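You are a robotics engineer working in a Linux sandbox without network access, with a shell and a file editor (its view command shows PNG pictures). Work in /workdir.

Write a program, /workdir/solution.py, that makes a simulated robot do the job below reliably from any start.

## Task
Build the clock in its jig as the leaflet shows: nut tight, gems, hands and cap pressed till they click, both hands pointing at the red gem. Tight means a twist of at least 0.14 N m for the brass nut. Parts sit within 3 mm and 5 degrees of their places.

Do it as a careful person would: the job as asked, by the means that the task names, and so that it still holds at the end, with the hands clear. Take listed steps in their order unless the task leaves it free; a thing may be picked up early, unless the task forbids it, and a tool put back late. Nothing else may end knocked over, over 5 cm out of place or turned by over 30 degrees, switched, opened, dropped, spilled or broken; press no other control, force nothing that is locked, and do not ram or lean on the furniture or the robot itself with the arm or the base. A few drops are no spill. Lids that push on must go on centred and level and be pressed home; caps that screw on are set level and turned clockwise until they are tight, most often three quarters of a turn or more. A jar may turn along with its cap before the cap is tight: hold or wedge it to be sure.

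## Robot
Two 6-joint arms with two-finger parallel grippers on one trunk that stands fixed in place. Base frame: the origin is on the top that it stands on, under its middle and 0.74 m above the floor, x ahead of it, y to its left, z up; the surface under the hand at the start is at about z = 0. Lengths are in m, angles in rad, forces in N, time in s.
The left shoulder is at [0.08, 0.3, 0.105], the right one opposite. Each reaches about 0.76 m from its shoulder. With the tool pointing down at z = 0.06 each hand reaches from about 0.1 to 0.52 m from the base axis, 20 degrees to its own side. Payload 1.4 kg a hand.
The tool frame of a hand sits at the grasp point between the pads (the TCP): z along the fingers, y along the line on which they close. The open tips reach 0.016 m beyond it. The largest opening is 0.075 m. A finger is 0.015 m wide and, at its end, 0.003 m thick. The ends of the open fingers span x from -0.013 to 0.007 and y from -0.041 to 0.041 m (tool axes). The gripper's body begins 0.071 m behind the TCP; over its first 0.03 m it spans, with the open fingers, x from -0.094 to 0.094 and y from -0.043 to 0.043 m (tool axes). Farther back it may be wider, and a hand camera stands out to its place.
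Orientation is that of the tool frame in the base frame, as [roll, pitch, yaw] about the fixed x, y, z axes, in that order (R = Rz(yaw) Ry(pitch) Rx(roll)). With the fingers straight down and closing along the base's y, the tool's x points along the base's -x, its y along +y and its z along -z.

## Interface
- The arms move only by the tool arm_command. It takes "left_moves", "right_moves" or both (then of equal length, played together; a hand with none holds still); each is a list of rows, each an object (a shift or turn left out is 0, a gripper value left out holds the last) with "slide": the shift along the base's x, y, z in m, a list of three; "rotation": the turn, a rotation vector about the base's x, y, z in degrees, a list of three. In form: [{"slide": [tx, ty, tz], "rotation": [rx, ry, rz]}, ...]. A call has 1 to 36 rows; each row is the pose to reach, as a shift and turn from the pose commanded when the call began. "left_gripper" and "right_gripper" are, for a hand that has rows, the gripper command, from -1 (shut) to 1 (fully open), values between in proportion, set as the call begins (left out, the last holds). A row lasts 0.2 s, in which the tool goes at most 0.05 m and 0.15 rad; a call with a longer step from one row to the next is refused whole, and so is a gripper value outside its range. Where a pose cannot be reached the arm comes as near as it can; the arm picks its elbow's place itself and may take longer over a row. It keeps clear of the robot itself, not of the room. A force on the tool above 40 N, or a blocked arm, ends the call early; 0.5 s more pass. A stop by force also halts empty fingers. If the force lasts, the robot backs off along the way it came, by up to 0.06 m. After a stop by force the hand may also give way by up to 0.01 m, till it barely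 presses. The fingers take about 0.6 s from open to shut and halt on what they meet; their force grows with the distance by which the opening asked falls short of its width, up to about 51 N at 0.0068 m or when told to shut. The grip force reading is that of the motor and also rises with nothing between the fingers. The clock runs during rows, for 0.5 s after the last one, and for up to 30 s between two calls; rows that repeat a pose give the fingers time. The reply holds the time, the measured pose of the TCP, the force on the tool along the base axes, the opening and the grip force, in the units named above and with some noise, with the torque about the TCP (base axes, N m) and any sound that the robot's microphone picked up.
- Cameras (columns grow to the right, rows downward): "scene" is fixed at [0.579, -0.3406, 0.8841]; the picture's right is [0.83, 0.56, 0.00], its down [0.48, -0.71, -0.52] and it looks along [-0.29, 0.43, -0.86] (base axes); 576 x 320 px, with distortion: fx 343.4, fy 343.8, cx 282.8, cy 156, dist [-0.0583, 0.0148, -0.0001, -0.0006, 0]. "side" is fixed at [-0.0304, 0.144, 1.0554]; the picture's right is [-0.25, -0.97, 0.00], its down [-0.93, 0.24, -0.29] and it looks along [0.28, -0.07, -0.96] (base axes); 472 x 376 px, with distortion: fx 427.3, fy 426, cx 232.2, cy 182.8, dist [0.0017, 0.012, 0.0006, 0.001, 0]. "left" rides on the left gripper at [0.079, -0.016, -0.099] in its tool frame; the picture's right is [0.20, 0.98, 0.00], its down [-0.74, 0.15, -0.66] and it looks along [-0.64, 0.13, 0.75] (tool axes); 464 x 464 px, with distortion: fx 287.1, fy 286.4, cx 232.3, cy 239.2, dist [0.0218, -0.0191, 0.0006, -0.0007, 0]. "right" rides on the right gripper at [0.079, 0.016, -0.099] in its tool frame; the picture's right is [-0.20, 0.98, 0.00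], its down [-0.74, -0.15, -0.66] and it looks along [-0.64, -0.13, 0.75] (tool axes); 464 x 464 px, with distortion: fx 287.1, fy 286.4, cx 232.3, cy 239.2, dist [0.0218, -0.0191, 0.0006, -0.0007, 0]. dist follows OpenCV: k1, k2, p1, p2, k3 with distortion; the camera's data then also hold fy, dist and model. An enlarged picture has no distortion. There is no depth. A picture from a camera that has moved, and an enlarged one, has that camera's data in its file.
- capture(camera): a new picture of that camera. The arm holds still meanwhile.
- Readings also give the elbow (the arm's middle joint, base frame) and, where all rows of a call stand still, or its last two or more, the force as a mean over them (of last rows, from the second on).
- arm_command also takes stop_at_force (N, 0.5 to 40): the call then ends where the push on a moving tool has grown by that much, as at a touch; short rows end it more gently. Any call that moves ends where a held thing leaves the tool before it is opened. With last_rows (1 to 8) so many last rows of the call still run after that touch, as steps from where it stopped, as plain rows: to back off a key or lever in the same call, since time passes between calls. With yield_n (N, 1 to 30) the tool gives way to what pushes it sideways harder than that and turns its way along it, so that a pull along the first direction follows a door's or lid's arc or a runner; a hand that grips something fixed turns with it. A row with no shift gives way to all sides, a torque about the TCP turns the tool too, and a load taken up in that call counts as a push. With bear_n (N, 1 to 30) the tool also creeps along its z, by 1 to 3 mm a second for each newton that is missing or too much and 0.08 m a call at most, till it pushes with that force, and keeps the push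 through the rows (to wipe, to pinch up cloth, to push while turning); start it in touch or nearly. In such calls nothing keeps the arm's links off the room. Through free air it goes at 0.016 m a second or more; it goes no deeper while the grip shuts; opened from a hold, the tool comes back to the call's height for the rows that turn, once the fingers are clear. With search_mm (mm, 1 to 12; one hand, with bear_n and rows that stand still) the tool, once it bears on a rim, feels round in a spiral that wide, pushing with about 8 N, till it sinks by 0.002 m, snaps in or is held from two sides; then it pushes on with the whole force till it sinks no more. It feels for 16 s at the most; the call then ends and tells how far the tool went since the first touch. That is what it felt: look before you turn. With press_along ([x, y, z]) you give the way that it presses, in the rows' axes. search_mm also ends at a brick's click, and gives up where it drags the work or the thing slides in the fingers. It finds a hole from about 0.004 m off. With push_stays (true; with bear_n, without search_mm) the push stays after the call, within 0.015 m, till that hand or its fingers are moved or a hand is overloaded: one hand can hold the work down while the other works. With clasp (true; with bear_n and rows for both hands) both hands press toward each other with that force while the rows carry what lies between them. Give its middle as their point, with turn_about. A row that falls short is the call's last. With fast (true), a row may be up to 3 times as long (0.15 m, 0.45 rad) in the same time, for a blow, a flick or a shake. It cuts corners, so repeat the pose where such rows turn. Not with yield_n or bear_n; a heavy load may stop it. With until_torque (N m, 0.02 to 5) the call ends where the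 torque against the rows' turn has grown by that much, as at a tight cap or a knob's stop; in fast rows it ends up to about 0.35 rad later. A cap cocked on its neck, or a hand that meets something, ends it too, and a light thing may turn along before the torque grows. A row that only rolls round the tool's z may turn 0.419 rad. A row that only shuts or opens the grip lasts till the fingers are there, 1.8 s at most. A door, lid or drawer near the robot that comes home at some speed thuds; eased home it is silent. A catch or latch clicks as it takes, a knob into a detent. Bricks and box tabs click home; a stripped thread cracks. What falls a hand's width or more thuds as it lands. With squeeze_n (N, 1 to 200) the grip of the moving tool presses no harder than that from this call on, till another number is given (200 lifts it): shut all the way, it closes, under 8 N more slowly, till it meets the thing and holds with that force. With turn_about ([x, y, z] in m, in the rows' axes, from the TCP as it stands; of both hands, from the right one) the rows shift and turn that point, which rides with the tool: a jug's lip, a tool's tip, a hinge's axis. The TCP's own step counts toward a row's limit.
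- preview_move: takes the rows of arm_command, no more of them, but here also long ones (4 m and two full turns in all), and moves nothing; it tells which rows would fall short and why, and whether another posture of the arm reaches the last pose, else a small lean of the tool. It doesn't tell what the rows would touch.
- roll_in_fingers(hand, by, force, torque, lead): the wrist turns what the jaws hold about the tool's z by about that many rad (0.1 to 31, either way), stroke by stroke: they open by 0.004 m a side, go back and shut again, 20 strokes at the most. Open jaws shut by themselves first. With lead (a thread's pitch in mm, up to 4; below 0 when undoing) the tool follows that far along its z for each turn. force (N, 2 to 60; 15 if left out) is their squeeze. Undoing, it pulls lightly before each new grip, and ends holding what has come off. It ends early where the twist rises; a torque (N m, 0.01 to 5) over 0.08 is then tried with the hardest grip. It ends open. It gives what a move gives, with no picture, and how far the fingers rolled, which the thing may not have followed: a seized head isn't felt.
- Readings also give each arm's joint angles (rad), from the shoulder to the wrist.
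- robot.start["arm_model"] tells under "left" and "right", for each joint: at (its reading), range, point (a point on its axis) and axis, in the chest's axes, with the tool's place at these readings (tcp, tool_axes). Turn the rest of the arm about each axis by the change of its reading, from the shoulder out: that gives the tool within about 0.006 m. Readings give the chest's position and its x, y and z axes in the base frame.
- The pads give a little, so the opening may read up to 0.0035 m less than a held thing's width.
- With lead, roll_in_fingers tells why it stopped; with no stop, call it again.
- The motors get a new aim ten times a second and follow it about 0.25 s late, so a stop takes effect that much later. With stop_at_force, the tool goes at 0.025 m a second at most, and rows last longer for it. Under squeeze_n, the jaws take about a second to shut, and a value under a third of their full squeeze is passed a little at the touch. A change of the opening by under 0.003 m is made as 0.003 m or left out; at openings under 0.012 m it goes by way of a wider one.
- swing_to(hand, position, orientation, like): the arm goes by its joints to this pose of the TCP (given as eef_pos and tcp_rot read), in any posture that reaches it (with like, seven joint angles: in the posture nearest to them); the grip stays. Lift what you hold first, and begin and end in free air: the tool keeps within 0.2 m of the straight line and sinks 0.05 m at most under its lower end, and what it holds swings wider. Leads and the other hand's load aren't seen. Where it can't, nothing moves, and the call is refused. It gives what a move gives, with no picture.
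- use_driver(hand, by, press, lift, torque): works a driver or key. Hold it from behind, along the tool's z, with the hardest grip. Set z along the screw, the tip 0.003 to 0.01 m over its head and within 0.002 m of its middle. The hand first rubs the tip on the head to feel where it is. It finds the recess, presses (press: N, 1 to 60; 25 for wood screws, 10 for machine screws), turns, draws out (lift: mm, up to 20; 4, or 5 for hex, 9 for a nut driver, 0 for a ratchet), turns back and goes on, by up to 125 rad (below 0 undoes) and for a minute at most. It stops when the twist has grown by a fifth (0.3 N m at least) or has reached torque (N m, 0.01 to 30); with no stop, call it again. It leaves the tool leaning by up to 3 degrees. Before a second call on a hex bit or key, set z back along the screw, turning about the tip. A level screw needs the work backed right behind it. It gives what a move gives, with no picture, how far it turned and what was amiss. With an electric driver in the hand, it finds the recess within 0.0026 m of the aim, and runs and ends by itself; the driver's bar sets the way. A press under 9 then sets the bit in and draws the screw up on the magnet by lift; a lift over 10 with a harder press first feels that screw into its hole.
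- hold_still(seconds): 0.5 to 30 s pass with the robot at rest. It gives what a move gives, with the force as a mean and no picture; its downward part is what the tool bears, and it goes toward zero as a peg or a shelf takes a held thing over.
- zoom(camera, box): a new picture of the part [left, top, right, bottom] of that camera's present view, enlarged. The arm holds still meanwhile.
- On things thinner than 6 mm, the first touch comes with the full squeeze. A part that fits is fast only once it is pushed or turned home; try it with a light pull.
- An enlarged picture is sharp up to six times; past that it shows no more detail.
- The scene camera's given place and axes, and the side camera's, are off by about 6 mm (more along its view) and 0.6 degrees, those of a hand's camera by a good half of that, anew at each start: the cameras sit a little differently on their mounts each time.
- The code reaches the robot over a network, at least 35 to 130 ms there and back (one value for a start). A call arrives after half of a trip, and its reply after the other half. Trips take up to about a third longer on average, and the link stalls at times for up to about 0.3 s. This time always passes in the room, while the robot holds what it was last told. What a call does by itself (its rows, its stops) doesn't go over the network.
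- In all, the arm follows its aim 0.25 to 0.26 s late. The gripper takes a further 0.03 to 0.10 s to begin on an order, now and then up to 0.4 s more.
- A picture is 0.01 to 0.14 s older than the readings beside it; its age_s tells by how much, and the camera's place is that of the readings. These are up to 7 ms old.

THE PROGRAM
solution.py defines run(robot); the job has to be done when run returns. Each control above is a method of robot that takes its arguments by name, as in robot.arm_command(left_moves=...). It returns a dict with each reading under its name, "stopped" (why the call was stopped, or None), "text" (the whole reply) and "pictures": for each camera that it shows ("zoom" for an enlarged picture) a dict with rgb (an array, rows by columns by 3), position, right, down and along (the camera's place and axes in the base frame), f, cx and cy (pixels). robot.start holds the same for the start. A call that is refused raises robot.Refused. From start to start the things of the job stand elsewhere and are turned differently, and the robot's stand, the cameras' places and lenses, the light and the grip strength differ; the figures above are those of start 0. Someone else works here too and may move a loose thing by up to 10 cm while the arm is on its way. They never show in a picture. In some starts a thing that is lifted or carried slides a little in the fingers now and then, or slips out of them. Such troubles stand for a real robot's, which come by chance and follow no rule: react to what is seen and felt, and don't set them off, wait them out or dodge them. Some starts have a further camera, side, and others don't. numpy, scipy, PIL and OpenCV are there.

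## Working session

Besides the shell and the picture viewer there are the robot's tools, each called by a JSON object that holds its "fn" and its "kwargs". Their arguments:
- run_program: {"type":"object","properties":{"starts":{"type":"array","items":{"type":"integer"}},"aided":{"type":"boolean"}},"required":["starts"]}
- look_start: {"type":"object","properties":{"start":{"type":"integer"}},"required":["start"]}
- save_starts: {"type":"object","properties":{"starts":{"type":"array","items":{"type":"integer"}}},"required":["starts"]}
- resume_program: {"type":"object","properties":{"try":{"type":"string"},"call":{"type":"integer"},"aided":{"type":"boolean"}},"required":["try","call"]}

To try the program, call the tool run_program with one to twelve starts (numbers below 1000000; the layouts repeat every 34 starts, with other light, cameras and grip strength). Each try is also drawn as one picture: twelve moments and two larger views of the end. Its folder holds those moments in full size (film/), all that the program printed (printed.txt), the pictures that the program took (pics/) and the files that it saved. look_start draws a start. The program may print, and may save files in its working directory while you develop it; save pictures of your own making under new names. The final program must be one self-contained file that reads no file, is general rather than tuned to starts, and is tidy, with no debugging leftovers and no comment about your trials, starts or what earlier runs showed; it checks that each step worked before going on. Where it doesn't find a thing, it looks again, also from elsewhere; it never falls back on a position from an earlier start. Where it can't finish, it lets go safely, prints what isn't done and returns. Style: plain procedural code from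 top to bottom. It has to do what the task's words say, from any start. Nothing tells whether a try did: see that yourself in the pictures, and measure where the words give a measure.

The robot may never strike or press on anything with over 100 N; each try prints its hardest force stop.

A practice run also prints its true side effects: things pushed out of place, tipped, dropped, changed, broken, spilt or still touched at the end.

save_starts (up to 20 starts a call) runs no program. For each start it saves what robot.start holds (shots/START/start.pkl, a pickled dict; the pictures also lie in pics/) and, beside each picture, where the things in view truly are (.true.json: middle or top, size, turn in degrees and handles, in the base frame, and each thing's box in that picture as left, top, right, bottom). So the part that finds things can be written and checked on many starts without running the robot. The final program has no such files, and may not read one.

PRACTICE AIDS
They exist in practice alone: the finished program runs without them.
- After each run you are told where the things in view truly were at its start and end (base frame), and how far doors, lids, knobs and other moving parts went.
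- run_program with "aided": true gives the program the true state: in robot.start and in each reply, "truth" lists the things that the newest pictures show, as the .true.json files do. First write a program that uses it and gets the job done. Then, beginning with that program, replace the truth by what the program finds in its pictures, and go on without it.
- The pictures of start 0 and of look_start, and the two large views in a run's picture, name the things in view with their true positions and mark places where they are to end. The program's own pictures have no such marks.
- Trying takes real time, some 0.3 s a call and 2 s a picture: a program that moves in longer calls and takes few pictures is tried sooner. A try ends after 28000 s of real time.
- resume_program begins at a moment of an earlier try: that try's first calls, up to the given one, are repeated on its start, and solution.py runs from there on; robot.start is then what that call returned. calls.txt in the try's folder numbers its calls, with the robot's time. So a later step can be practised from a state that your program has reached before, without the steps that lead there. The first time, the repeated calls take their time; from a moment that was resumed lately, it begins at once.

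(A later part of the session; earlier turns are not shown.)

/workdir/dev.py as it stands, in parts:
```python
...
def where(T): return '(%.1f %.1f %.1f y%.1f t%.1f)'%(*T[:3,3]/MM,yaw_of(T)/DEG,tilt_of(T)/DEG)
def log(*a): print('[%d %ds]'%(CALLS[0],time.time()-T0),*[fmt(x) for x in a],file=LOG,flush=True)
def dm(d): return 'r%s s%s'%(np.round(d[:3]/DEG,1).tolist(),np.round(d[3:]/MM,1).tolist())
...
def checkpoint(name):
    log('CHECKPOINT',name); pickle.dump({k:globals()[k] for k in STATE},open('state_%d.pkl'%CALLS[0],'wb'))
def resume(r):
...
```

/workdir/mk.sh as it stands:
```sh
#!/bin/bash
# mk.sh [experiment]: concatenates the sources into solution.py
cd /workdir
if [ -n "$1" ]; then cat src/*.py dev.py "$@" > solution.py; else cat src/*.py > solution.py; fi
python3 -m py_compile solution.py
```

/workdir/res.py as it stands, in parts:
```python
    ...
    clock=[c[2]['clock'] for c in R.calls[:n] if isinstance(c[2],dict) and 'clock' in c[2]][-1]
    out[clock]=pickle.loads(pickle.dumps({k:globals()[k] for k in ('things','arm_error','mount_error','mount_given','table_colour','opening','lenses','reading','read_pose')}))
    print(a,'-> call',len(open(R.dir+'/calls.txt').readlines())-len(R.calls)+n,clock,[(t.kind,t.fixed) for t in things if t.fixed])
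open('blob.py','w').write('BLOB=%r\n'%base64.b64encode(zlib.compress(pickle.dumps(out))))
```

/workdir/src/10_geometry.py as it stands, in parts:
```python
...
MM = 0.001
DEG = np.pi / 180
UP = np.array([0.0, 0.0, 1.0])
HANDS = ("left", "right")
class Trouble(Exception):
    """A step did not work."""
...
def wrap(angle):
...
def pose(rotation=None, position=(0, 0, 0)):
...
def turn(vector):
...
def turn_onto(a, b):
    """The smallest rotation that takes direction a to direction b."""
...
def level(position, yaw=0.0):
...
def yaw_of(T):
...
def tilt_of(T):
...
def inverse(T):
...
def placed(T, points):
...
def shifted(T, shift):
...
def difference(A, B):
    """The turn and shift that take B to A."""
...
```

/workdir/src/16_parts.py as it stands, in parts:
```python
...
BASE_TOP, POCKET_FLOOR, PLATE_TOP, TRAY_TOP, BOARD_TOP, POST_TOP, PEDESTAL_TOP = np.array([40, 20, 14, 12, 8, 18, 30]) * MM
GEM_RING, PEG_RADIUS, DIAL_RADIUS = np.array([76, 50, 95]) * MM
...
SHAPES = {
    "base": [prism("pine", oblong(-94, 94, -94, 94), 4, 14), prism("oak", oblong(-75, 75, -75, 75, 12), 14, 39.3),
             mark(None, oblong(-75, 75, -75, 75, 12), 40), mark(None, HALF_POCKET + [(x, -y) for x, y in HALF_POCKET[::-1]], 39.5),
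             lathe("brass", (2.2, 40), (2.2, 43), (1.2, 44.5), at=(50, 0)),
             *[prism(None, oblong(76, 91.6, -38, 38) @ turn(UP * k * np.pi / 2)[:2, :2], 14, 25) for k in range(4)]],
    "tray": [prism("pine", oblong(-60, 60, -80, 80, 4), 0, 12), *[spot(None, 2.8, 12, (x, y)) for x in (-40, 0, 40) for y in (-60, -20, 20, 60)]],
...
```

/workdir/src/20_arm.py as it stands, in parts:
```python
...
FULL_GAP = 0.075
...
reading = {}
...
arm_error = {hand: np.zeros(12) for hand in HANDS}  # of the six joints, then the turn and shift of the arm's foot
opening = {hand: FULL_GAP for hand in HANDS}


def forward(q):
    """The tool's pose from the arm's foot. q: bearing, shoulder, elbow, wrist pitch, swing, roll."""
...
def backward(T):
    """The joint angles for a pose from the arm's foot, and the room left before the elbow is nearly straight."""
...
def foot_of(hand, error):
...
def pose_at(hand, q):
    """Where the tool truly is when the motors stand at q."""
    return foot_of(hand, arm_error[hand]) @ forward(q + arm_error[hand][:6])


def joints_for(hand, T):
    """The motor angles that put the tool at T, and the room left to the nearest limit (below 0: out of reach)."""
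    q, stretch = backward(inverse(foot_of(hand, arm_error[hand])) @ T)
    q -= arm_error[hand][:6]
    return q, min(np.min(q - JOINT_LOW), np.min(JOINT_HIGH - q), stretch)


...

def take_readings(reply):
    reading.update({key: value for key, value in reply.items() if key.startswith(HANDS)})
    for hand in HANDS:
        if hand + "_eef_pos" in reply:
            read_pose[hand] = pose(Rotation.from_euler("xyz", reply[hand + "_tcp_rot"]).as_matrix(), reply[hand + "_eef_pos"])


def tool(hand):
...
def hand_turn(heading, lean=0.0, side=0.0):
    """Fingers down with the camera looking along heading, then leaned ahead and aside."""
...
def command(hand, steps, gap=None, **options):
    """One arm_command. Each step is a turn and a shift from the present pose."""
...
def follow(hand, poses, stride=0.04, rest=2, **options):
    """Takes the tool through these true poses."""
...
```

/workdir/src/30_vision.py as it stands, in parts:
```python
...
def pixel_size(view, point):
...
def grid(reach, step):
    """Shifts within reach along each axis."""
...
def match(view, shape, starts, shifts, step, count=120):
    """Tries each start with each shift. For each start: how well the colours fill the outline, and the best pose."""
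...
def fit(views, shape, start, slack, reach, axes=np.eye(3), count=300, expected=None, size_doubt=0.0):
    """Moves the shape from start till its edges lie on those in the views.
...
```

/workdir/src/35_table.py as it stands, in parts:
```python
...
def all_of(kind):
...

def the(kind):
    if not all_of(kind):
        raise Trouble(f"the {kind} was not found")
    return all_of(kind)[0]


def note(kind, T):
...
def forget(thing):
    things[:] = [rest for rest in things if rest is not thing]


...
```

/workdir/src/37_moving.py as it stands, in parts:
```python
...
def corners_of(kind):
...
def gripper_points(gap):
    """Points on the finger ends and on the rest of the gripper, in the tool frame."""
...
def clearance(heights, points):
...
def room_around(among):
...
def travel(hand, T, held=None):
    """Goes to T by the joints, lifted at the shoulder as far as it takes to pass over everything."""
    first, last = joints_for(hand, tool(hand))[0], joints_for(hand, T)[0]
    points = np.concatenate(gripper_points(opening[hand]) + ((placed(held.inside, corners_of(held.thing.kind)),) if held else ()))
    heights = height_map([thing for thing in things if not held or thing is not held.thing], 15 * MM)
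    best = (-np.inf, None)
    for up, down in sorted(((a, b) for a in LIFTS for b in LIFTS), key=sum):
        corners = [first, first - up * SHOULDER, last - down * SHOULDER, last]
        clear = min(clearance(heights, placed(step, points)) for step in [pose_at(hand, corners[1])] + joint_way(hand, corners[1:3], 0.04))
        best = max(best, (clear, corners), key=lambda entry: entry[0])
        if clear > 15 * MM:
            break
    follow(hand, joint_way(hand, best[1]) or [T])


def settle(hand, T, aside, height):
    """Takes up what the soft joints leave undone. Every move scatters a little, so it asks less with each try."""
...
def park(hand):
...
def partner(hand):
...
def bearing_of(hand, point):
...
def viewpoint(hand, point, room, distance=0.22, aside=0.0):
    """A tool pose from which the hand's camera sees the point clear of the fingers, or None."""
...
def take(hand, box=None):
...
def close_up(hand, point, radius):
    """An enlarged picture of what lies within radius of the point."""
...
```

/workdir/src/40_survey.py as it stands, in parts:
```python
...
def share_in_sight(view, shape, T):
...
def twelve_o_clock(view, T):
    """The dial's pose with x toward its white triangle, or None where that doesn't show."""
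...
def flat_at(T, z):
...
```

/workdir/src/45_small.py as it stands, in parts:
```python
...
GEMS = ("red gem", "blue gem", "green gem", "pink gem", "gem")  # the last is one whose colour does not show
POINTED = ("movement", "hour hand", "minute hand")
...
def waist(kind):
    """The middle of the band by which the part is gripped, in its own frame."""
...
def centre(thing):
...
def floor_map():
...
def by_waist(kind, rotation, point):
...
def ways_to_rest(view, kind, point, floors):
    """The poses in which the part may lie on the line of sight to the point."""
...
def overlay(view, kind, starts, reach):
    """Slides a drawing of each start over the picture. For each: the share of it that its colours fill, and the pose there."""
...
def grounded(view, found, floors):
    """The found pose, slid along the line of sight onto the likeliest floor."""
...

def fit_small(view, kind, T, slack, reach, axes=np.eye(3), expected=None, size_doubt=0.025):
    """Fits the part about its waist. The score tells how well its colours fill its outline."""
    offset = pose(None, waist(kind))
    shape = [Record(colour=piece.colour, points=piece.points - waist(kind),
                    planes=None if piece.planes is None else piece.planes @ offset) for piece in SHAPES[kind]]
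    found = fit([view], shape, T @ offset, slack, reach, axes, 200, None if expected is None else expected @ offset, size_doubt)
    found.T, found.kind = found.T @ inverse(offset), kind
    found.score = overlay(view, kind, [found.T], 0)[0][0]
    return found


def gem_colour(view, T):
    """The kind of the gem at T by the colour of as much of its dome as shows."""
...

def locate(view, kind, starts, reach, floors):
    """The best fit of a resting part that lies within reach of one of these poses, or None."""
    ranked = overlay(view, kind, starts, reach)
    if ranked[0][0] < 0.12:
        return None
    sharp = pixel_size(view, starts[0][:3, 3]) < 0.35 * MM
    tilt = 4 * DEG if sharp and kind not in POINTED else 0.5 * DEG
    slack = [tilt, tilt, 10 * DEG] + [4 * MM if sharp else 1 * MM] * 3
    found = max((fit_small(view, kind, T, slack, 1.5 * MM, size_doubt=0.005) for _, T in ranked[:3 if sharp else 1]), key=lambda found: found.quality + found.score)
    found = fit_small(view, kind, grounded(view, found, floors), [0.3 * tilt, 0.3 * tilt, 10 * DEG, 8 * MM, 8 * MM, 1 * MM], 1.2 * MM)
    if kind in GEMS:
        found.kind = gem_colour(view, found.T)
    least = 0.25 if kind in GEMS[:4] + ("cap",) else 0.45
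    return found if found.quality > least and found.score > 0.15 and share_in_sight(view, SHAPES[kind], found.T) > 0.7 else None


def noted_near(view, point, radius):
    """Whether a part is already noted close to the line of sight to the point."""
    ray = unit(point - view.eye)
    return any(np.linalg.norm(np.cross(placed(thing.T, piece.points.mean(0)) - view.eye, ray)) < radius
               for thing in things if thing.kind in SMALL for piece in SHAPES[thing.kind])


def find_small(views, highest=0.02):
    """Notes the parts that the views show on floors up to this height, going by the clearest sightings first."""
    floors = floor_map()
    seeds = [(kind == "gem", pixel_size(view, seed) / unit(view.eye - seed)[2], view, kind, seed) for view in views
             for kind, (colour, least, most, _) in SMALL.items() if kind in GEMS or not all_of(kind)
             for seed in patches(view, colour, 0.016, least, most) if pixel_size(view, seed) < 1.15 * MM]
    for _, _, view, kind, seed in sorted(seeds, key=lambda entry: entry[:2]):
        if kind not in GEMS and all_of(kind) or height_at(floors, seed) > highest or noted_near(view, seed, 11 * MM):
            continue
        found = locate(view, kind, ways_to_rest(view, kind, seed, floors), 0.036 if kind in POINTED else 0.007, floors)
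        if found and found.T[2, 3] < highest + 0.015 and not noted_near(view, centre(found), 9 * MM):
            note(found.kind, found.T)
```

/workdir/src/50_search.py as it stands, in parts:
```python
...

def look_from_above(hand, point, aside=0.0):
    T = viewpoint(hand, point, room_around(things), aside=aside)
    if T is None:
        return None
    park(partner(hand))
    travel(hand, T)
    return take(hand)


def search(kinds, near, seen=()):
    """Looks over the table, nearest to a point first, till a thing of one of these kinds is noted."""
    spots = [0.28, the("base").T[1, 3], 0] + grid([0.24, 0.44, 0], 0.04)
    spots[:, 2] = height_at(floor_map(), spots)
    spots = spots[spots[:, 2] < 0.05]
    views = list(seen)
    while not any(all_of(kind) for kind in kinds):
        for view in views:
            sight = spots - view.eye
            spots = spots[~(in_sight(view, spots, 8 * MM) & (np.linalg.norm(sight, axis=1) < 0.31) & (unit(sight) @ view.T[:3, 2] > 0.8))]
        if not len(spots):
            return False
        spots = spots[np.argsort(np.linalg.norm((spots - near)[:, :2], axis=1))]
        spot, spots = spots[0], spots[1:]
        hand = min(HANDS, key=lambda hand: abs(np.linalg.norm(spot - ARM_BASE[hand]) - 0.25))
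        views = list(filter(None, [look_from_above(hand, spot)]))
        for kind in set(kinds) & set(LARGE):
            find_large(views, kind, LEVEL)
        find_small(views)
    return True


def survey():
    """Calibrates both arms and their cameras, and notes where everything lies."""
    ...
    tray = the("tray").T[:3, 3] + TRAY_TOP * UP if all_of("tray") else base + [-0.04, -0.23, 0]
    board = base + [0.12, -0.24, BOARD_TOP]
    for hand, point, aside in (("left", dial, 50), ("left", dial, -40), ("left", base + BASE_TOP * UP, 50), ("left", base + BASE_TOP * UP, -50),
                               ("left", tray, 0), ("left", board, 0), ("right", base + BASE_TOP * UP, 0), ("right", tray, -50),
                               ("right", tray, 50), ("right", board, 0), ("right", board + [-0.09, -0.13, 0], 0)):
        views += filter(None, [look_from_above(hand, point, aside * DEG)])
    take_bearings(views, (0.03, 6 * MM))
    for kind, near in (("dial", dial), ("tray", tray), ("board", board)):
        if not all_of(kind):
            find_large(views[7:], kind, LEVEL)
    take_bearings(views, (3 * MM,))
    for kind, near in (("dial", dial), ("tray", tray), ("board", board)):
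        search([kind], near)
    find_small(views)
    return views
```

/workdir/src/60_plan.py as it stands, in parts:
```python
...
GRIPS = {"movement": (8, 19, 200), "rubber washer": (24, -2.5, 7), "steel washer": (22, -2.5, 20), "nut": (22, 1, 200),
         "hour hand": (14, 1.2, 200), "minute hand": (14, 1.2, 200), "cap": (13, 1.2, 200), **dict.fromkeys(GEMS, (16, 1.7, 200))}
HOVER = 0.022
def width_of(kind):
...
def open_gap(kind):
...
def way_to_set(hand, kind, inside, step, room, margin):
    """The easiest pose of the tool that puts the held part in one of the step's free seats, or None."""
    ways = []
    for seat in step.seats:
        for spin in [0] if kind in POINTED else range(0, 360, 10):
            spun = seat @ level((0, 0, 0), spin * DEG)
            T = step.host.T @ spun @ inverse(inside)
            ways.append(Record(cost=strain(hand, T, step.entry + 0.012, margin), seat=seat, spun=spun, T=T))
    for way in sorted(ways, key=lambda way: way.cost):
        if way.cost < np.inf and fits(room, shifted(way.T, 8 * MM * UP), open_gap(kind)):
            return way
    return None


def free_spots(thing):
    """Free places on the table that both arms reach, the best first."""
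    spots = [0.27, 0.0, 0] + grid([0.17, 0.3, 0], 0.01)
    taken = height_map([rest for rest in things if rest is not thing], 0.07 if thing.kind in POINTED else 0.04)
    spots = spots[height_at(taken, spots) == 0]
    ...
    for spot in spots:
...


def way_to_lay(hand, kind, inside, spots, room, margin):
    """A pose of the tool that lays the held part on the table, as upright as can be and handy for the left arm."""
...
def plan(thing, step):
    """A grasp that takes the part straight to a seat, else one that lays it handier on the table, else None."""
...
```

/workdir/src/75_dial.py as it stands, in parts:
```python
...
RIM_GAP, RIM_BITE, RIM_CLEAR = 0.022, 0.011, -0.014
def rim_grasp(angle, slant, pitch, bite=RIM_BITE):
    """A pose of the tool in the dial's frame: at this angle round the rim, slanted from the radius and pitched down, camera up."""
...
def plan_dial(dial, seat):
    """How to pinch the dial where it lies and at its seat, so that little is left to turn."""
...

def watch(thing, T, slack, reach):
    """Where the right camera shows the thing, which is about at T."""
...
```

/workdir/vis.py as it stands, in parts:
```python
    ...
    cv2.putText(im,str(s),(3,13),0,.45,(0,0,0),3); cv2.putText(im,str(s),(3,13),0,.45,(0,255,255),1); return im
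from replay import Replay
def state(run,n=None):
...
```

```bash
cd /workdir; cp -r src src_old; python3 - <<'EOF'
def sub(p,a,b,n=1):
    s=open(p).read(); assert a in s,(p,a); open(p,'w').write(s.replace(a,b) if n==0 else s.replace(a,b,n))
p='src/20_arm.py'
sub(p,'''opening = {hand: FULL_GAP for hand in HANDS}
''','''trim = {hand: 0.0 for hand in HANDS}  # how much higher the tool is than that says, where it stands now
opening = {hand: FULL_GAP for hand in HANDS}
sounds = []
''')
sub(p,"return foot_of(hand, arm_error[hand]) @ forward(q + arm_error[hand][:6])","return shifted(foot_of(hand, arm_error[hand]) @ forward(q + arm_error[hand][:6]), trim[hand] * UP)")
sub(p,"backward(inverse(foot_of(hand, arm_error[hand])) @ T)","backward(inverse(foot_of(hand, arm_error[hand])) @ shifted(T, -trim[hand] * UP))")
sub(p,'''    take_readings(reply)
    return reply
''','''    take_readings(reply)
    sounds.append(str(reply.get("heard")))
    return reply
''')
p='src/37_moving.py'
sub(p,'''    first, last = joints_for(hand, tool(hand))[0]''','''    trim[hand] = 0.0
    first, last = joints_for(hand, tool(hand))[0]''')
p='src/35_table.py'
sub(p,'''def the(kind):''','''def loose(*kinds):
    return [thing for thing in things if thing.kind in kinds and not thing.fixed]


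def all_but(thing):
    return [rest for rest in things if rest is not thing]


def the(kind):''')
sub(p,"things[:] = [rest for rest in things if rest is not thing]","things[:] = all_but(thing)")
p='src/45_small.py'
sub(p,"expected=None, size_doubt=0.025","expected=None, size_doubt=0.01")
s=open(p).read(); a=s.index("def locate("); b=s.index("def noted_near")
s=s[:a]+'''def locate(view, kind, starts, reach, floors):
    """The best fit of a resting part that lies within reach of one of these poses, or None. sunk: how far under its floor it seems."""
    ranked = overlay(view, kind, starts, reach)
    if ranked[0][0] < 0.12:
        return None
    sharp = pixel_size(view, starts[0][:3, 3]) < 0.35 * MM
    tilt = 4 * DEG if sharp and kind not in POINTED else 0.5 * DEG
    slack = [tilt, tilt, 10 * DEG] + [4 * MM if sharp else 1 * MM] * 3
    found = max((fit_small(view, kind, T, slack, (2.2 if kind in POINTED else 1.5) * MM, size_doubt=0.005) for _, T in ranked[:3 if sharp else 1]),
                key=lambda found: found.quality + found.score)
    resting = grounded(view, found, floors)
    slack = [0.3 * tilt, 0.3 * tilt, 10 * DEG, 8 * MM, 8 * MM, (2.5 if sharp else 1) * MM]
    found = fit_small(view, kind, found.T if sharp else resting, slack, 1.2 * MM, expected=resting, size_doubt=0.01 if sharp else 0.025)
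    found.sunk = (resting - found.T)[2] @ [*waist(kind), 1]
    if kind in GEMS:
        found.kind = gem_colour(view, found.T)
    least = 0.25 if kind in GEMS[:4] + ("cap",) else 0.45
    return found if found.quality > least and found.score > 0.15 and share_in_sight(view, SHAPES[kind], found.T) > 0.7 else None


'''+s[b:]
s=s.replace('''def find_small(views, highest=0.02):
    """Notes the parts that the views show on floors up to this height, going by the clearest sightings first."""''','''def find_small(views, fallen=()):
    """Notes the parts that the views show, going by the clearest sightings first. Only the fallen kinds are sought on the clock."""''')
s=s.replace('''        if kind not in GEMS and all_of(kind) or''','''        highest = 0.05 if kind in fallen else 0.02
        if kind not in GEMS and all_of(kind) or''')
s=s.replace("note(found.kind, found.T)","note(found.kind, shifted(found.T, found.sunk * UP))")
open(p,'w').write(s)
p='src/50_search.py'
sub(p,'''def search(kinds, near, seen=()):
    """Looks over the table, nearest to a point first, till a thing of one of these kinds is noted."""''','''def search(kinds, near, seen=(), within=1.0):
    """Looks over the table, nearest to a point first, till one more thing of these kinds is noted."""''')
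sub(p,'''    spots = spots[spots[:, 2] < 0.05]
    views = list(seen)
    while not any(all_of(kind) for kind in kinds):''','''    spots = spots[(spots[:, 2] < 0.05) & (np.linalg.norm((spots - near)[:, :2], axis=1) < within)]
    views, known = list(seen), len(loose(*kinds))
    while len(loose(*kinds)) == known:''')
sub(p,'''        find_small(views)
    return True''','''        find_small(views, set(kinds) & fallen)
        log("search", kinds, spot / MM, len(views), [(thing.kind, where(thing.T)) for thing in loose(*kinds)])
    return True''')
sub(p,'''def look_from_above''','''fallen = set()


def look_from_above''')
sub(p,'''        search([kind], near)
    find_small(views)''','''        if not all_of(kind):
            search([kind], near)
    the("base").fixed = True
    find_small(views)
    log("survey", [(thing.kind, where(thing.T)) for thing in things])''')
p='src/60_plan.py'
sub(p,"[rest for rest in things if rest is not thing]","all_but(thing)",0)
sub(p,"shifted(way.T, 8 * MM * UP)","shifted(way.T, (step.drop + 4 * MM) * UP)")
EOF
cat > src/70_handle.py <<'EOF'


# ---------------------------------------------------------------- picking up and laying down

STILL = [np.zeros(6)]
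holding = {hand: None for hand in HANDS}


def gap_of(hand):
    return reading[hand + "_finger_gap"]


def set_gap(hand, gap, squeeze=200):
    return command(hand, STILL * 3, gap=gap, squeeze_n=squeeze)


def rise(hand, height):
    """Goes straight up, as far as the arm can."""
    while height > 0 and joints_for(hand, shifted(tool(hand), height * UP))[1] < -0.1:
        height -= 5 * MM
    follow(hand, [shifted(tool(hand), height * UP)], 0.012)


def span_of(kind):
    """The middle of the part in its own frame, and how far it reaches from there."""
    corners = corners_of(kind)
    middle = (corners.min(0) + corners.max(0)) / 2
    return middle, np.linalg.norm(corners - middle, axis=1).max()


def inspect(hand, thing):
    """Takes a close look at a resting part. Returns whether it is there."""
    (middle, span), floors = span_of(thing.kind), floor_map()
    for reach in (0.013, 0.026):
        view = close_up(hand, placed(thing.T, middle), span + reach + 0.003)
        for kind in dict.fromkeys([thing.kind, *GEMS] if thing.kind in GEMS else [thing.kind]):
            found = locate(view, kind, ways_to_rest(view, kind, centre(thing), floors), reach, floors)
            if found and found.kind != kind:
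                found = locate(view, found.kind, ways_to_rest(view, found.kind, centre(found), floors), 0.004, floors)
            twins = [twin for twin in all_but(thing) if found and twin.kind in GEMS and np.linalg.norm(centre(twin) - centre(found)) < 0.011]
            if found and found.quality > 0.4 and not any(twin.fixed for twin in twins):
                log("inspect", hand, found.kind, found.T, "q", found.quality, "s", found.score, "moved", (centre(found) - centre(thing)) / MM, "sunk", found.sunk / MM)
                trim[hand] += found.sunk
                thing.T, thing.kind = shifted(found.T, found.sunk * UP), found.kind
                for twin in twins:
                    forget(twin)
                return True
        log("inspect failed", thing.kind, found and (found.quality, found.score))
    return False


def look_for(thing, within):
    """Looks round the place where a part has gone from."""
    forget(thing)
    search([thing.kind, "gem"] if thing.kind in GEMS else [thing.kind], centre(thing), within=within)


def reach_for(hand, T):
    miss = difference(T, tool(hand))
    if np.linalg.norm(miss[3:]) > 0.015 or np.linalg.norm(miss[:3]) > 12 * DEG:
        park(partner(hand))
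        travel(hand, T, holding[hand])
    settle(hand, T, 4 * MM, 4 * MM)


def pick_up(thing, pick, step):
    """Grips and lifts the part. Returns how it is held, or None where it isn't as it was thought to be."""
    kind = thing.kind
    for _ in range(4):
        hand = pick.hand
        log("plan", kind, thing.T, hand, pick.T, "lean", pick.lean / DEG, "direct", pick.direct, pick.total)
        if opening[hand] != open_gap(kind):
            set_gap(hand, open_gap(kind))
        reach_for(hand, shifted(pick.T, HOVER * UP))
        if not inspect(hand, thing):
            look_for(thing, 0.12)
            return None
        pick = plan(thing, step)
        if thing.kind != kind or pick is None:
            return None
        miss = difference(shifted(pick.T, HOVER * UP), tool(hand))
        if pick.hand == hand and np.linalg.norm(miss[3:]) < 9 * MM and np.linalg.norm(miss[:3]) < 12 * DEG:
            break
    else:
        return None
    settle(hand, shifted(pick.T, 0.012 * UP), 2 * MM, 5 * MM)
    if not settle(hand, pick.T, 1.6 * MM, 0.9 * MM):
        rise(hand, HOVER)
        return None
    inside = inverse(tool(hand)) @ thing.T
    set_gap(hand, 0.0, GRIPS[kind][2])
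    log("gap", gap_of(hand) / MM, dm(difference(pick.T, tool(hand))))
    if not -3.8 * MM < gap_of(hand) - width_of(kind) < 1.5 * MM:
        set_gap(hand, open_gap(kind))
        rise(hand, HOVER)
        return None
    squared = turn_onto(inside[:3, 2], inside[:3, 2] * [1, 0, 1]) @ inside[:3, :3]
    holding[hand] = Record(hand=hand, thing=thing, direct=pick.direct, inside=by_waist(kind, squared, placed(inside, waist(kind)) * [1, 0, 1]))
    rise(hand, HOVER)
    check_grip(holding[hand])
    return holding[hand]


def still_held(held):
    return gap_of(held.hand) > width_of(held.thing.kind) - 4.5 * MM


def check_grip(held):
    """Looks how the part sits in the fingers now. Raises Trouble where it has gone."""
    hand, kind = held.hand, held.thing.kind
    if not still_held(held):
        raise Trouble(f"the {kind} slipped out of the fingers")
    middle, span = span_of(kind)
    view = close_up(hand, placed(tool(hand) @ held.inside, middle), span + 0.008)
    expected = view.tool @ by_waist(kind, held.inside[:3, :3], placed(held.inside, waist(kind)) * [1, 0, 1])
    slack = [1 * DEG, 3 * DEG, 5 * DEG if kind in POINTED else 1 * DEG, 1.5 * MM, 0.15 * MM, 2 * MM]
    found = fit_small(view, kind, expected, slack, 1.2 * MM, view.tool[:3, :3])
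    if found.quality < 0.5 or np.linalg.norm(centre(found) - placed(expected, waist(kind))) > 1.5 * MM:
        starts = [by_waist(kind, turn(view.tool[:3, 1] * tip * DEG) @ expected[:3, :3], placed(expected, waist(kind)) + view.tool[:3, :3] @ [x * MM, 0, z * MM])
                  for tip, x, z in ((0, -2.5, 0), (0, 2.5, 0), (0, 0, 2.5), (0, 0, -2.5), (-10, 0, 0), (10, 0, 0), (-22, 0, 0), (22, 0, 0))]
        starts += [T for _, T in overlay(view, kind, [expected] + starts[4:], 6 * MM)[:2]]
        others = [fit_small(view, kind, T, slack, 1.5 * MM, view.tool[:3, :3], expected) for T in starts]
        found = max([found] + others, key=lambda found: found.quality + 0.2 * found.score - 12 * np.linalg.norm(centre(found) - placed(expected, waist(kind))))
    log("in hand", kind, "q", found.quality, "s", found.score, dm(difference(inverse(view.tool) @ found.T, held.inside)), placed(inverse(view.tool) @ found.T, waist(kind)) / MM)
    if found.quality > 0.35:
        held.inside = inverse(view.tool) @ found.T
    held.thing.T = view.tool @ held.inside


def let_go(held, height=HOVER):
    held.thing.T = tool(held.hand) @ held.inside
    holding[held.hand] = None
    set_gap(held.hand, open_gap(held.thing.kind))
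    rise(held.hand, height)


def lay_down(held):
    """Lays the part on the table."""
    hand, thing = held.hand, held.thing
    room = room_around(all_but(thing))
    way = way_to_lay(hand, thing.kind, held.inside, free_spots(thing), room, 0.02)
    if way is None:
        raise Trouble(f"there is no room to lay the {thing.kind} down")
    log("lay", way.T, way.T @ held.inside)
    reach_for(hand, shifted(way.T, HOVER * UP))
    check_grip(held)
    lowest = min(clearance(room.fine, placed(way.T, points)) for points in (placed(held.inside, corners_of(thing.kind)), gripper_points(width_of(thing.kind))[0]))
    settle(hand, shifted(way.T, -lowest * UP), 4 * MM, 1 * MM)
    let_go(held)
    if not inspect(hand, thing):
        look_for(thing, 0.12)


def fetch(kind, step):
    """Finds a part of this kind and takes it so that it can go straight to a seat, laying it over if need be."""
    kinds = [kind, "gem"] if kind in GEMS else [kind]
    for _ in range(10):
        if not loose(*kinds) and not search(kinds, the("base").T[:3, 3] + [-0.12, -0.05, 0], surveyed if kind == "movement" else ()):
            raise Trouble(f"no {kind} was found")
        plans = [(pick, thing) for thing in loose(*kinds) if (pick := plan(thing, step))]
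        if not plans:
            raise Trouble(f"the {kind} lies where it cannot be gripped")
        pick, thing = min(plans, key=lambda entry: entry[0].total + entry[1].misses + 5 * (entry[1].kind != kind))
        held = pick_up(thing, pick, step)
        if held is None:
            thing.misses += 1
        elif held.direct:
            return held
        else:
            lay_down(held)
    raise Trouble(f"the {kind} could not be gripped")


def recover(keep):
    """After a mishap: lifts the hands, lays down what they hold unless it is to be kept, and looks for what fell."""
    for hand in HANDS:
        held = holding[hand]
        if held and not still_held(held):
            holding[hand], held.thing.T = None, tool(hand) @ held.inside
            set_gap(hand, open_gap(held.thing.kind))
            fallen.update([held.thing.kind, "gem"] if held.thing.kind in GEMS else [held.thing.kind])
        if tool(hand)[2, 3] < 0.11:
            rise(hand, 0.03)
        if held and not holding[hand]:
            look_for(held.thing, 0.15)
        elif held and not keep:
            lay_down(held)
EOF
cat > src/72_install.py <<'EOF'


# ---------------------------------------------------------------- setting parts in

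PUSH = 28
TRIES = 6


def move_jig(change):
    for thing in things:
        if thing.fixed:
            thing.T = change @ thing.T


def check_host(hand, host):
    """Takes the place of the base or the dial anew, as this hand's camera sees it from where it is."""
    view, shape = take(hand), SHAPES[host.kind]
    slack = [0.7 * DEG, 0.7 * DEG, 2 * DEG, 4 * MM, 4 * MM, 2.5 * MM]
    found = fit([view], shape, host.T, slack, 4 * MM)
    if found.quality < 0.5 or np.linalg.norm((found.T - host.T)[:3, 3]) > 3 * MM:
        starts = match(view, shape, [shifted(host.T, z * MM * UP) for z in (-4, 0, 4)], grid([0.014, 0.014, 0], 2 * MM), 2 * MM)
        found = max([found] + [fit([view], shape, T, slack, 2.5 * MM, expected=host.T) for _, T in starts[:2]], key=lambda found: found.quality)
    log("host", host.kind, "q", found.quality, dm(difference(found.T, host.T)))
    if found.quality < 0.3:
        raise Trouble(f"the {hand} camera does not show the {host.kind}")
    if host.fixed:
        move_jig(found.T @ inverse(host.T))
    host.T = found.T


def offset_from(seat, held):
    return placed(inverse(seat), (tool(held.hand) @ held.inside)[:3, 3])


def line_up(held, step, way):
    """Brings the part right over its seat, looking at both before each move. Returns the seat."""
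    for _ in range(4):
        check_host(held.hand, step.host)
        check_grip(held)
        seat = step.host.T @ way.spun
        if held.thing.kind not in POINTED:
            seat = seat @ level((0, 0, 0), yaw_of(inverse(seat) @ held.thing.T))
        off, askew = offset_from(seat, held), np.linalg.norm(difference(held.thing.T, seat)[:3])
        log("off", off / MM, askew / DEG)
        lined_up = np.hypot(*off[:2]) < 3.5 * MM and askew < 5 * DEG
        height = step.entry + (3 if lined_up else 8) * MM
        settle(held.hand, seat @ pose(None, UP * height) @ inverse(held.inside), (0.7 if lined_up else 1.5) * MM, 1.5 * MM)
        log("settled", offset_from(seat, held) / MM)
        if lined_up:
            return seat
    raise Trouble(f"the {held.thing.kind} could not be lined up")


def press(hand, force, search=None):
    options = {"search_mm": search} if search else {}
    return command(hand, STILL * (4 if search else 12), bear_n=force, press_along=[0, 0, -1], **options)


def sink_to(held, seat, height, force):
    """Lets the part down till it bears, feeling for the way if it does so too high."""
    for search in (None, 3, None):
        press(held.hand, force, search)
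        log("sunk to", offset_from(seat, held) / MM, reading[held.hand + "_contact_force"])
        if offset_from(seat, held)[2] < height + 3.5 * MM and still_held(held):
            return
    raise Trouble(f"the {held.thing.kind} does not go down to its seat")


def bed_movement(held, step, seat):
    sink_to(held, seat, 0.0, 6)
    let_go(held, 0.045)


def drop_washer(held, step, seat):
    follow(held.hand, [seat @ pose(None, UP * 0.018) @ inverse(held.inside)], 0.005)
    check_host(held.hand, step.host)
    check_grip(held)
    settle(held.hand, seat @ pose(None, UP * step.drop) @ inverse(held.inside), 1 * MM, 1.5 * MM)
    check_grip(held)
    log("washer at", offset_from(seat, held) / MM)
    if np.linalg.norm(offset_from(seat, held) - step.drop * UP) > 4.5 * MM:
        raise Trouble(f"the {held.thing.kind} does not go over the thread")
    let_go(held, 0.04)


def start_nut(held, step, seat):
    follow(held.hand, [seat @ pose(None, UP * 0.012) @ inverse(held.inside)], 0.004)
    sink_to(held, seat, step.drop, 3)
    let_go(held, 0.04)


def click_home(held, step, seat):
    """Presses till the part clicks, feeling for the hole between pushes."""
    sounds.clear()
    for search in (None, 3, None):
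        press(held.hand, PUSH, search)
        log("pressed to", offset_from(seat, held) / MM, reading[held.hand + "_contact_force"])
        if any("snap" in sound or "click" in sound for sound in sounds):
            check_grip(held)
            log("home at", offset_from(seat, held) / MM, yaw_of(inverse(seat) @ held.thing.T) / DEG)
            let_go(held, 0.03)
            return
        if not still_held(held):
            break
    raise Trouble(f"the {held.thing.kind} did not click")


def install(kind, step):
    """Takes a part of this kind to a free seat of the step, and tries again where that fails."""
    for attempt in range(TRIES):
        try:
            if attempt:
                recover(keep=attempt % 2 == 1)
            held = holding["left"] or holding["right"] or fetch(kind, step)
            way = way_to_set(held.hand, kind, held.inside, step, room_around(all_but(held.thing)), 0.01)
            if way is None:
                raise Trouble(f"the {kind} cannot reach its seat as it is held")
            reach_for(held.hand, shifted(way.T, (step.entry + 0.010) * UP))
            step.finish(held, step, line_up(held, step, way))
            held.thing.T, held.thing.fixed = step.host.T @ way.seat, True
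            step.seats = [seat for seat in step.seats if seat is not way.seat]
            log("placed", close_up(held.hand, centre(held.thing), span_of(kind)[1] + 0.02) and kind)
            return
        except Trouble as trouble:
            print(f"{kind}: {trouble}")
            log("TROUBLE", kind, trouble)
    raise Trouble(f"the {kind} could not be set in")
EOF
python3 - <<'EOF'
s=open('/workdir/src/75_dial.py').read()
s=s[:s.index('def watch(')]
s+='''def watch(kind, T, reach, turns=(-6, -3, 0, 3, 6)):
    """Where the right camera shows the base or the dial, which is about at T."""
    view, slack = close_up("right", T[:3, 3], 0.135), [4 * DEG] * 3 + [0.01] * 3
    starts = [T @ level((0, 0, 0), a * DEG) for a in turns]
    ranked = match(view, SHAPES[kind], starts, grid([reach, reach, 0], reach / 4) @ view.T[:3, :3].T, reach / 4)
    found = max((fit([view], SHAPES[kind], start, slack, 4 * MM) for _, start in ranked[:2]), key=lambda found: found.quality)
    righted = twelve_o_clock(view, found.T) if kind == "dial" else None
    if righted is not None:
        found = fit([view], SHAPES[kind], righted, slack, 2 * MM)
    log("watch", kind, found.quality, found.T, dm(difference(found.T, T)), righted is not None)
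    if found.quality < 0.3:
        raise Trouble(f"the {kind} is not where it should be")
    return found.T


def post_watcher(seat):
    """Sets the right camera to watch the seat, and moves the jig to where it shows there."""
    T = viewpoint("right", seat[:3, 3], room_around(things + [Record(kind="dial", T=shifted(seat, 0.1 * UP))]), 0.33)
    if T is None:
        raise Trouble("there is no place from which to watch the jig")
    park("left")
    travel("right", T)
    return the("base").T @ inverse(watch("base", the("base").T, 0.012))


def pinch_dial(dial, seat):
    """Takes the dial off its pedestal. Returns how it is held, and the grasp for laying it on the seat."""
    set_gap("left", RIM_GAP)
    for _ in range(3):
        slant, (angle, pitch), put = plan_dial(dial, seat)
        log("dial plan", slant / DEG, angle / DEG, pitch / DEG, np.array(put) / DEG)
        travel("left", shifted(dial.T @ rim_grasp(angle, slant, pitch, RIM_CLEAR), 0.05 * UP))
        try:
            check_host("left", dial)
        except Trouble:
            look_for(dial, 1.0)
            dial = the("dial")
            continue
        follow("left", [dial.T @ rim_grasp(angle, slant, pitch, RIM_CLEAR)], 0.012)
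        settle("left", dial.T @ rim_grasp(angle, slant, pitch, RIM_CLEAR), 1.5 * MM, 2 * MM)
        check_host("left", dial)
        settle("left", dial.T @ rim_grasp(angle, slant, pitch), 1.2 * MM, 1.5 * MM)
        set_gap("left", 0.0, 12)
        follow("left", [shifted(dial.T @ rim_grasp(angle, slant, pitch), 0.07 * UP)], 0.008)
        set_gap("left", 0.0)
        log("dial gap", gap_of("left") / MM)
        if gap_of("left") > 0.7 * MM:
            note("pedestal", flat_at(dial.T, 0))
            return Record(hand="left", thing=dial, inside=inverse(rim_grasp(angle, slant, 0))), slant, put
        set_gap("left", RIM_GAP)
    raise Trouble("the dial could not be gripped")


def lay_dial(seat, correction):
    """Lowers the dial over the movement's thread, turned as it comes."""
    held, slant, (angle, pitch) = pinch_dial(the("dial"), seat)
    dial, last = held.thing, seat @ rim_grasp(angle, slant, pitch)

    def over(height):
        return pose(last[:3, :3], seat[:3, 3] + height * UP - last[:3, :3] @ held.inside[:3, 3])

    travel("left", over(0.055), held)
    for height in (0.045, 0.042, 0.028, 0.018, 0.010):
        dial.T = correction @ watch("dial", inverse(correction) @ tool("left") @ held.inside, 0.012)
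        held.inside = inverse(tool("left")) @ dial.T
        log("dial off", placed(inverse(seat), dial.T[:3, 3]) / MM, tilt_of(dial.T) / DEG)
        settle("left", over(height), 0.8 * MM, 2 * MM)
    dial.T = tool("left") @ held.inside
    set_gap("left", 0.010)
    clear = shifted(seat @ rim_grasp(angle, slant, pitch, RIM_CLEAR), 4 * MM * UP)
    follow("left", [shifted(last, 4 * MM * UP)], 0.005)
    follow("left", [clear, shifted(clear, 0.06 * UP)], 0.008)
    dial.T = pose(turn_onto(dial.T[:3, 2], UP) @ dial.T[:3, :3], seat[:3, 3])


def turn_dial(seat, correction):
    """Strokes the dial's rim with the shut fingers till the peg drops into its hole."""
    dial = the("dial")

    def at_rim(angle, radius, height=-4 * MM):
        return seat @ level((0, 0, 0), angle) @ pose(hand_turn(-np.pi / 2), [radius, 0, height + 0.016])

    set_gap("left", 0.0)
    for stroke in range(14):
        dial.T = correction @ watch("dial", inverse(correction) @ flat_at(dial.T, seat[2, 3] + 2 * MM), 0.008, range(-15, 15, 3))
        lies = inverse(seat) @ dial.T
        log("dial lies", lies)
        if np.linalg.norm(lies[:3, 3]) > 9 * MM:
            raise Trouble("the dial is not on the movement's thread")
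        if abs(yaw_of(lies)) < 3 * DEG and tilt_of(lies) + lies[2, 3] / PEG_RADIUS < 3.3 * DEG:
            rise("left", 0.04)
            dial.T, dial.fixed = seat.copy(), True
            return
        sweep = -np.sign(yaw_of(lies)) * min(1.1 * abs(yaw_of(lies)) + 6 * DEG, 56 * DEG)
        arc = np.pi / 2 + sweep * np.linspace(-0.5, 0.5, 4 + int(abs(sweep) / (4 * DEG)))
        if stroke == 0:
            travel("left", at_rim(arc[0], 0.112, 0.03))
        else:
            follow("left", [at_rim(a, 0.112) for a in np.linspace(ended, arc[0], 4)])
        settle("left", at_rim(arc[0], 0.110), 2 * MM, 1.5 * MM)
        follow("left", [at_rim(a, 0.104) for a in [arc[0]] * 5 + list(arc)], bear_n=3, press_along=[0, -1, 0])
        log("stroked", inverse(seat) @ tool("left"), reading["left_contact_force"])
        ended = arc[-1]
        follow("left", [at_rim(ended, 0.112)], 0.006)
        dial.T = dial.T @ level((0, 0, 0), np.sign(sweep) * min(0.9 * abs(sweep), abs(yaw_of(lies))))
    raise Trouble("the dial does not drop onto its peg")


def fit_dial():
    seat = the("base").T @ level(BASE_TOP * UP)
    correction = post_watcher(seat)
    lay_dial(seat, correction)
    checkpoint("dial on")
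    turn_dial(seat, correction)
'''
open('/workdir/src/75_dial.py','w').write(s)
EOF
cat > src/80_nut.py <<'EOF'


# ---------------------------------------------------------------- the nut

NUT_GAP, SNUG, TIGHT = 0.036, 0.1, 0.22


def tighten_nut():
    """Runs the nut down stroke by stroke, and once it is snug turns it on with the hardest grip till it is tight."""
    dial, turned, snug = the("dial"), 0.0, False

    def over(angle, height=0.0):
        axis = placed(dial.T, [0, 0, 0.0245 + height])
        return pose(hand_turn(bearing_of("left", axis) + angle * DEG), axis)

    set_gap("left", NUT_GAP)
    reach_for("left", over(0, 0.035))
    check_host("left", dial)
    settle("left", over(0, 0.022), 1.5 * MM, 4 * MM)
    follow("left", [over(0)], 0.008)
    angle = 0
    for _ in range(20):
        first, last, pace = (80, -40, 5) if snug else (105, -105, 7)
        follow("left", [over(a) for a in np.linspace(angle, first, 2 + int(abs(first - angle) / 20))], fast=True)
        settle("left", over(first), 1.5 * MM, 2 * MM)
        set_gap("left", 0.0, 200 if snug else 20)
        if not -4 * MM < gap_of("left") - width_of("nut") < 2 * MM:
            raise Trouble("the nut is not between the fingers")
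        reply = follow("left", [over(a) for a in np.arange(first - pace, last - 1, -pace)], until_torque=TIGHT if snug else SNUG)
        angle = wrap(yaw_of(inverse(over(0)) @ tool("left"))) / -DEG
        turned += first - angle
        log("nut turned", turned, angle, reply["stopped"], reading["left_contact_force"], reading["left_wrist_torque"])
        set_gap("left", NUT_GAP)
        stopped = "torque" in str(reply["stopped"])
        if snug and stopped and turned > 4 * 360:
            rise("left", 0.04)
            return
        snug = stopped
    raise Trouble("the nut does not get tight")
EOF
cat > src/90_job.py <<'EOF'


# ---------------------------------------------------------------- the job

GEM_HOURS = {"red gem": (12,), "blue gem": (3, 6, 9), "green gem": (1, 4, 7, 10), "pink gem": (2, 5, 8, 11)}
JOB = ["movement", "rubber washer", "dial", "steel washer", "nut",
       *[kind for kind, hours in GEM_HOURS.items() for _ in hours], "hour hand", "minute hand", "cap"]
# On what a part goes, how it is finished, and in mm: how high its seat is on that, how far over the seat it enters, and is let go.
SEATS = {
    "movement": ("base", bed_movement, 20, 20, 0), "rubber washer": ("base", drop_washer, 36, 39, 7),
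    "steel washer": ("dial", drop_washer, 4, 31, 4.5), "nut": ("dial", start_nut, 6, 29, 6),
    "hour hand": ("dial", click_home, 14, 20.5, 0), "minute hand": ("dial", click_home, 22, 12.5, 0), "cap": ("dial", click_home, 30, 4.5, 0),
    **dict.fromkeys(GEM_HOURS, ("dial", click_home, 4, 4, 0)),
}


def step_for(kind):
    host, finish, height, entry, drop = SEATS[kind]
    places = [turn(-UP * hour * np.pi / 6) @ [GEM_RING, 0, 0] for hour in GEM_HOURS[kind]] if kind in GEM_HOURS else [np.zeros(3)]
    seats = [level(place + height * MM * UP) for place in places]
    taken = [thing.T[:3, 3] for thing in all_of(kind) if thing.fixed]
    seats = [seat for seat in seats if all(np.linalg.norm((the(host).T @ seat)[:3, 3] - place) > 0.01 for place in taken)]
    return Record(host=the(host), seats=seats, entry=entry * MM, drop=drop * MM, finish=finish)


def do(item):
    if item == "dial":
        fit_dial()
    else:
        install(item, step_for(item))
    if item == "nut":
        checkpoint("nut on")
        tighten_nut()


def clear_hands():
    """Lays down what is still held and takes both hands away from the clock."""
    for hand in HANDS:
        try:
            if holding[hand] and still_held(holding[hand]):
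                lay_down(holding[hand])
            park(hand)
        except Trouble as trouble:
            print(f"{hand} hand: {trouble}")


def run(given):
    global robot
    robot = given
    take_readings(robot.start)
    left_to_do = list(JOB)
    try:
        survey()
        checkpoint("survey")
        while left_to_do:
            do(left_to_do[0])
            checkpoint(left_to_do[0])
            left_to_do.pop(0)
    except Trouble as trouble:
        print(f"Stopped, because {trouble}.")
        log("STOPPED", trouble)
    clear_hands()
    print("Not done: " + ", ".join(left_to_do) if left_to_do else "The clock is built.")
EOF
python3 - <<'EOF'
def sub(p,a,b,n=1):
    s=open(p).read(); assert a in s,(p,a); open(p,'w').write(s.replace(a,b,n))
p='/workdir/src/50_search.py'
sub(p,"fallen = set()\n","surveyed = []\nfallen = set()\n")
sub(p,"    return views\n","    surveyed.extend(views)\n")
p='/workdir/src/72_install.py'
sub(p,"            step.seats = [seat for seat in step.seats if seat is not way.seat]\n","")
EOF
grep -n "tool_z\|def wrap" src/*.py | head -3; python3 - <<'EOF'
import sys; sys.path.insert(0,'/workdir')
import os; os.chdir('/workdir')
from vis import *
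over=lambda a: pose(hand_turn(0.3+a*DEG),[.3,.1,.06])
print(yaw_of(inverse(over(0))@over(40))/DEG)
EOF
```

```text
src/10_geometry.py:26:def wrap(angle):
-40.0
```

```bash
cd /workdir; python3 - <<'EOF'
s=open('dev.py').read()
s=s.replace("'reading','read_pose')\ndef checkpoint","'reading','read_pose','trim','holding','fallen','NAME')\nNAME={}\ndef checkpoint")
s=s.replace("log('CHECKPOINT',name);","log('CHECKPOINT',name); NAME['n']=name if name!='resumed' else NAME.get('n');")
s+='''def go_on(r):
    resume(r); todo=list(JOB); the('base').fixed=True
    for t in things:
        if t.fixed and t.kind in todo: todo.remove(t.kind)
    try:
        if NAME.get('n')=='nut on': tighten_nut(); checkpoint('nut')
        if NAME.get('n')=='dial on':
            seat=the('base').T@level(BASE_TOP*UP); turn_dial(seat,the("base").T @ inverse(watch("base", the("base").T, 0.012))); todo.remove('dial'); checkpoint('dial')
        while todo and todo[0] not in globals().get('UNTIL',()):
            if todo[0] not in globals().get('SKIP',()): do(todo[0]); checkpoint(todo[0])
            todo.pop(0)
    except Trouble as e: log('STOPPED',e); print('stopped',e)
    clear_hands(); print('not done',todo)
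'''
open('dev.py','w').write(s)
s=open('res.py').read()
s=s.replace("'reading','read_pose')}","'reading','read_pose','trim','holding','fallen','NAME')}")
open('res.py','w').write(s)
s=open('vis.py').read()
s=s.replace("from replay import Replay","NAME={}\ndef log(*a): pass\ndef dm(d): return 'r%s s%s'%(np.round(d[:3]/DEG,1).tolist(),np.round(d[3:]/MM,1).tolist())\ndef where(T): return '(%.1f %.1f %.1f y%.1f t%.1f)'%(*T[:3,3]/MM,yaw_of(T)/DEG,tilt_of(T)/DEG)\nfrom replay import Replay")
open('vis.py','w').write(s)
EOF
echo > none.py; ./mk.sh none.py; python3 -m pyflakes solution.py 2>&1 | head; nproc
```

```text
python3.13: No module named pyflakes
2
```

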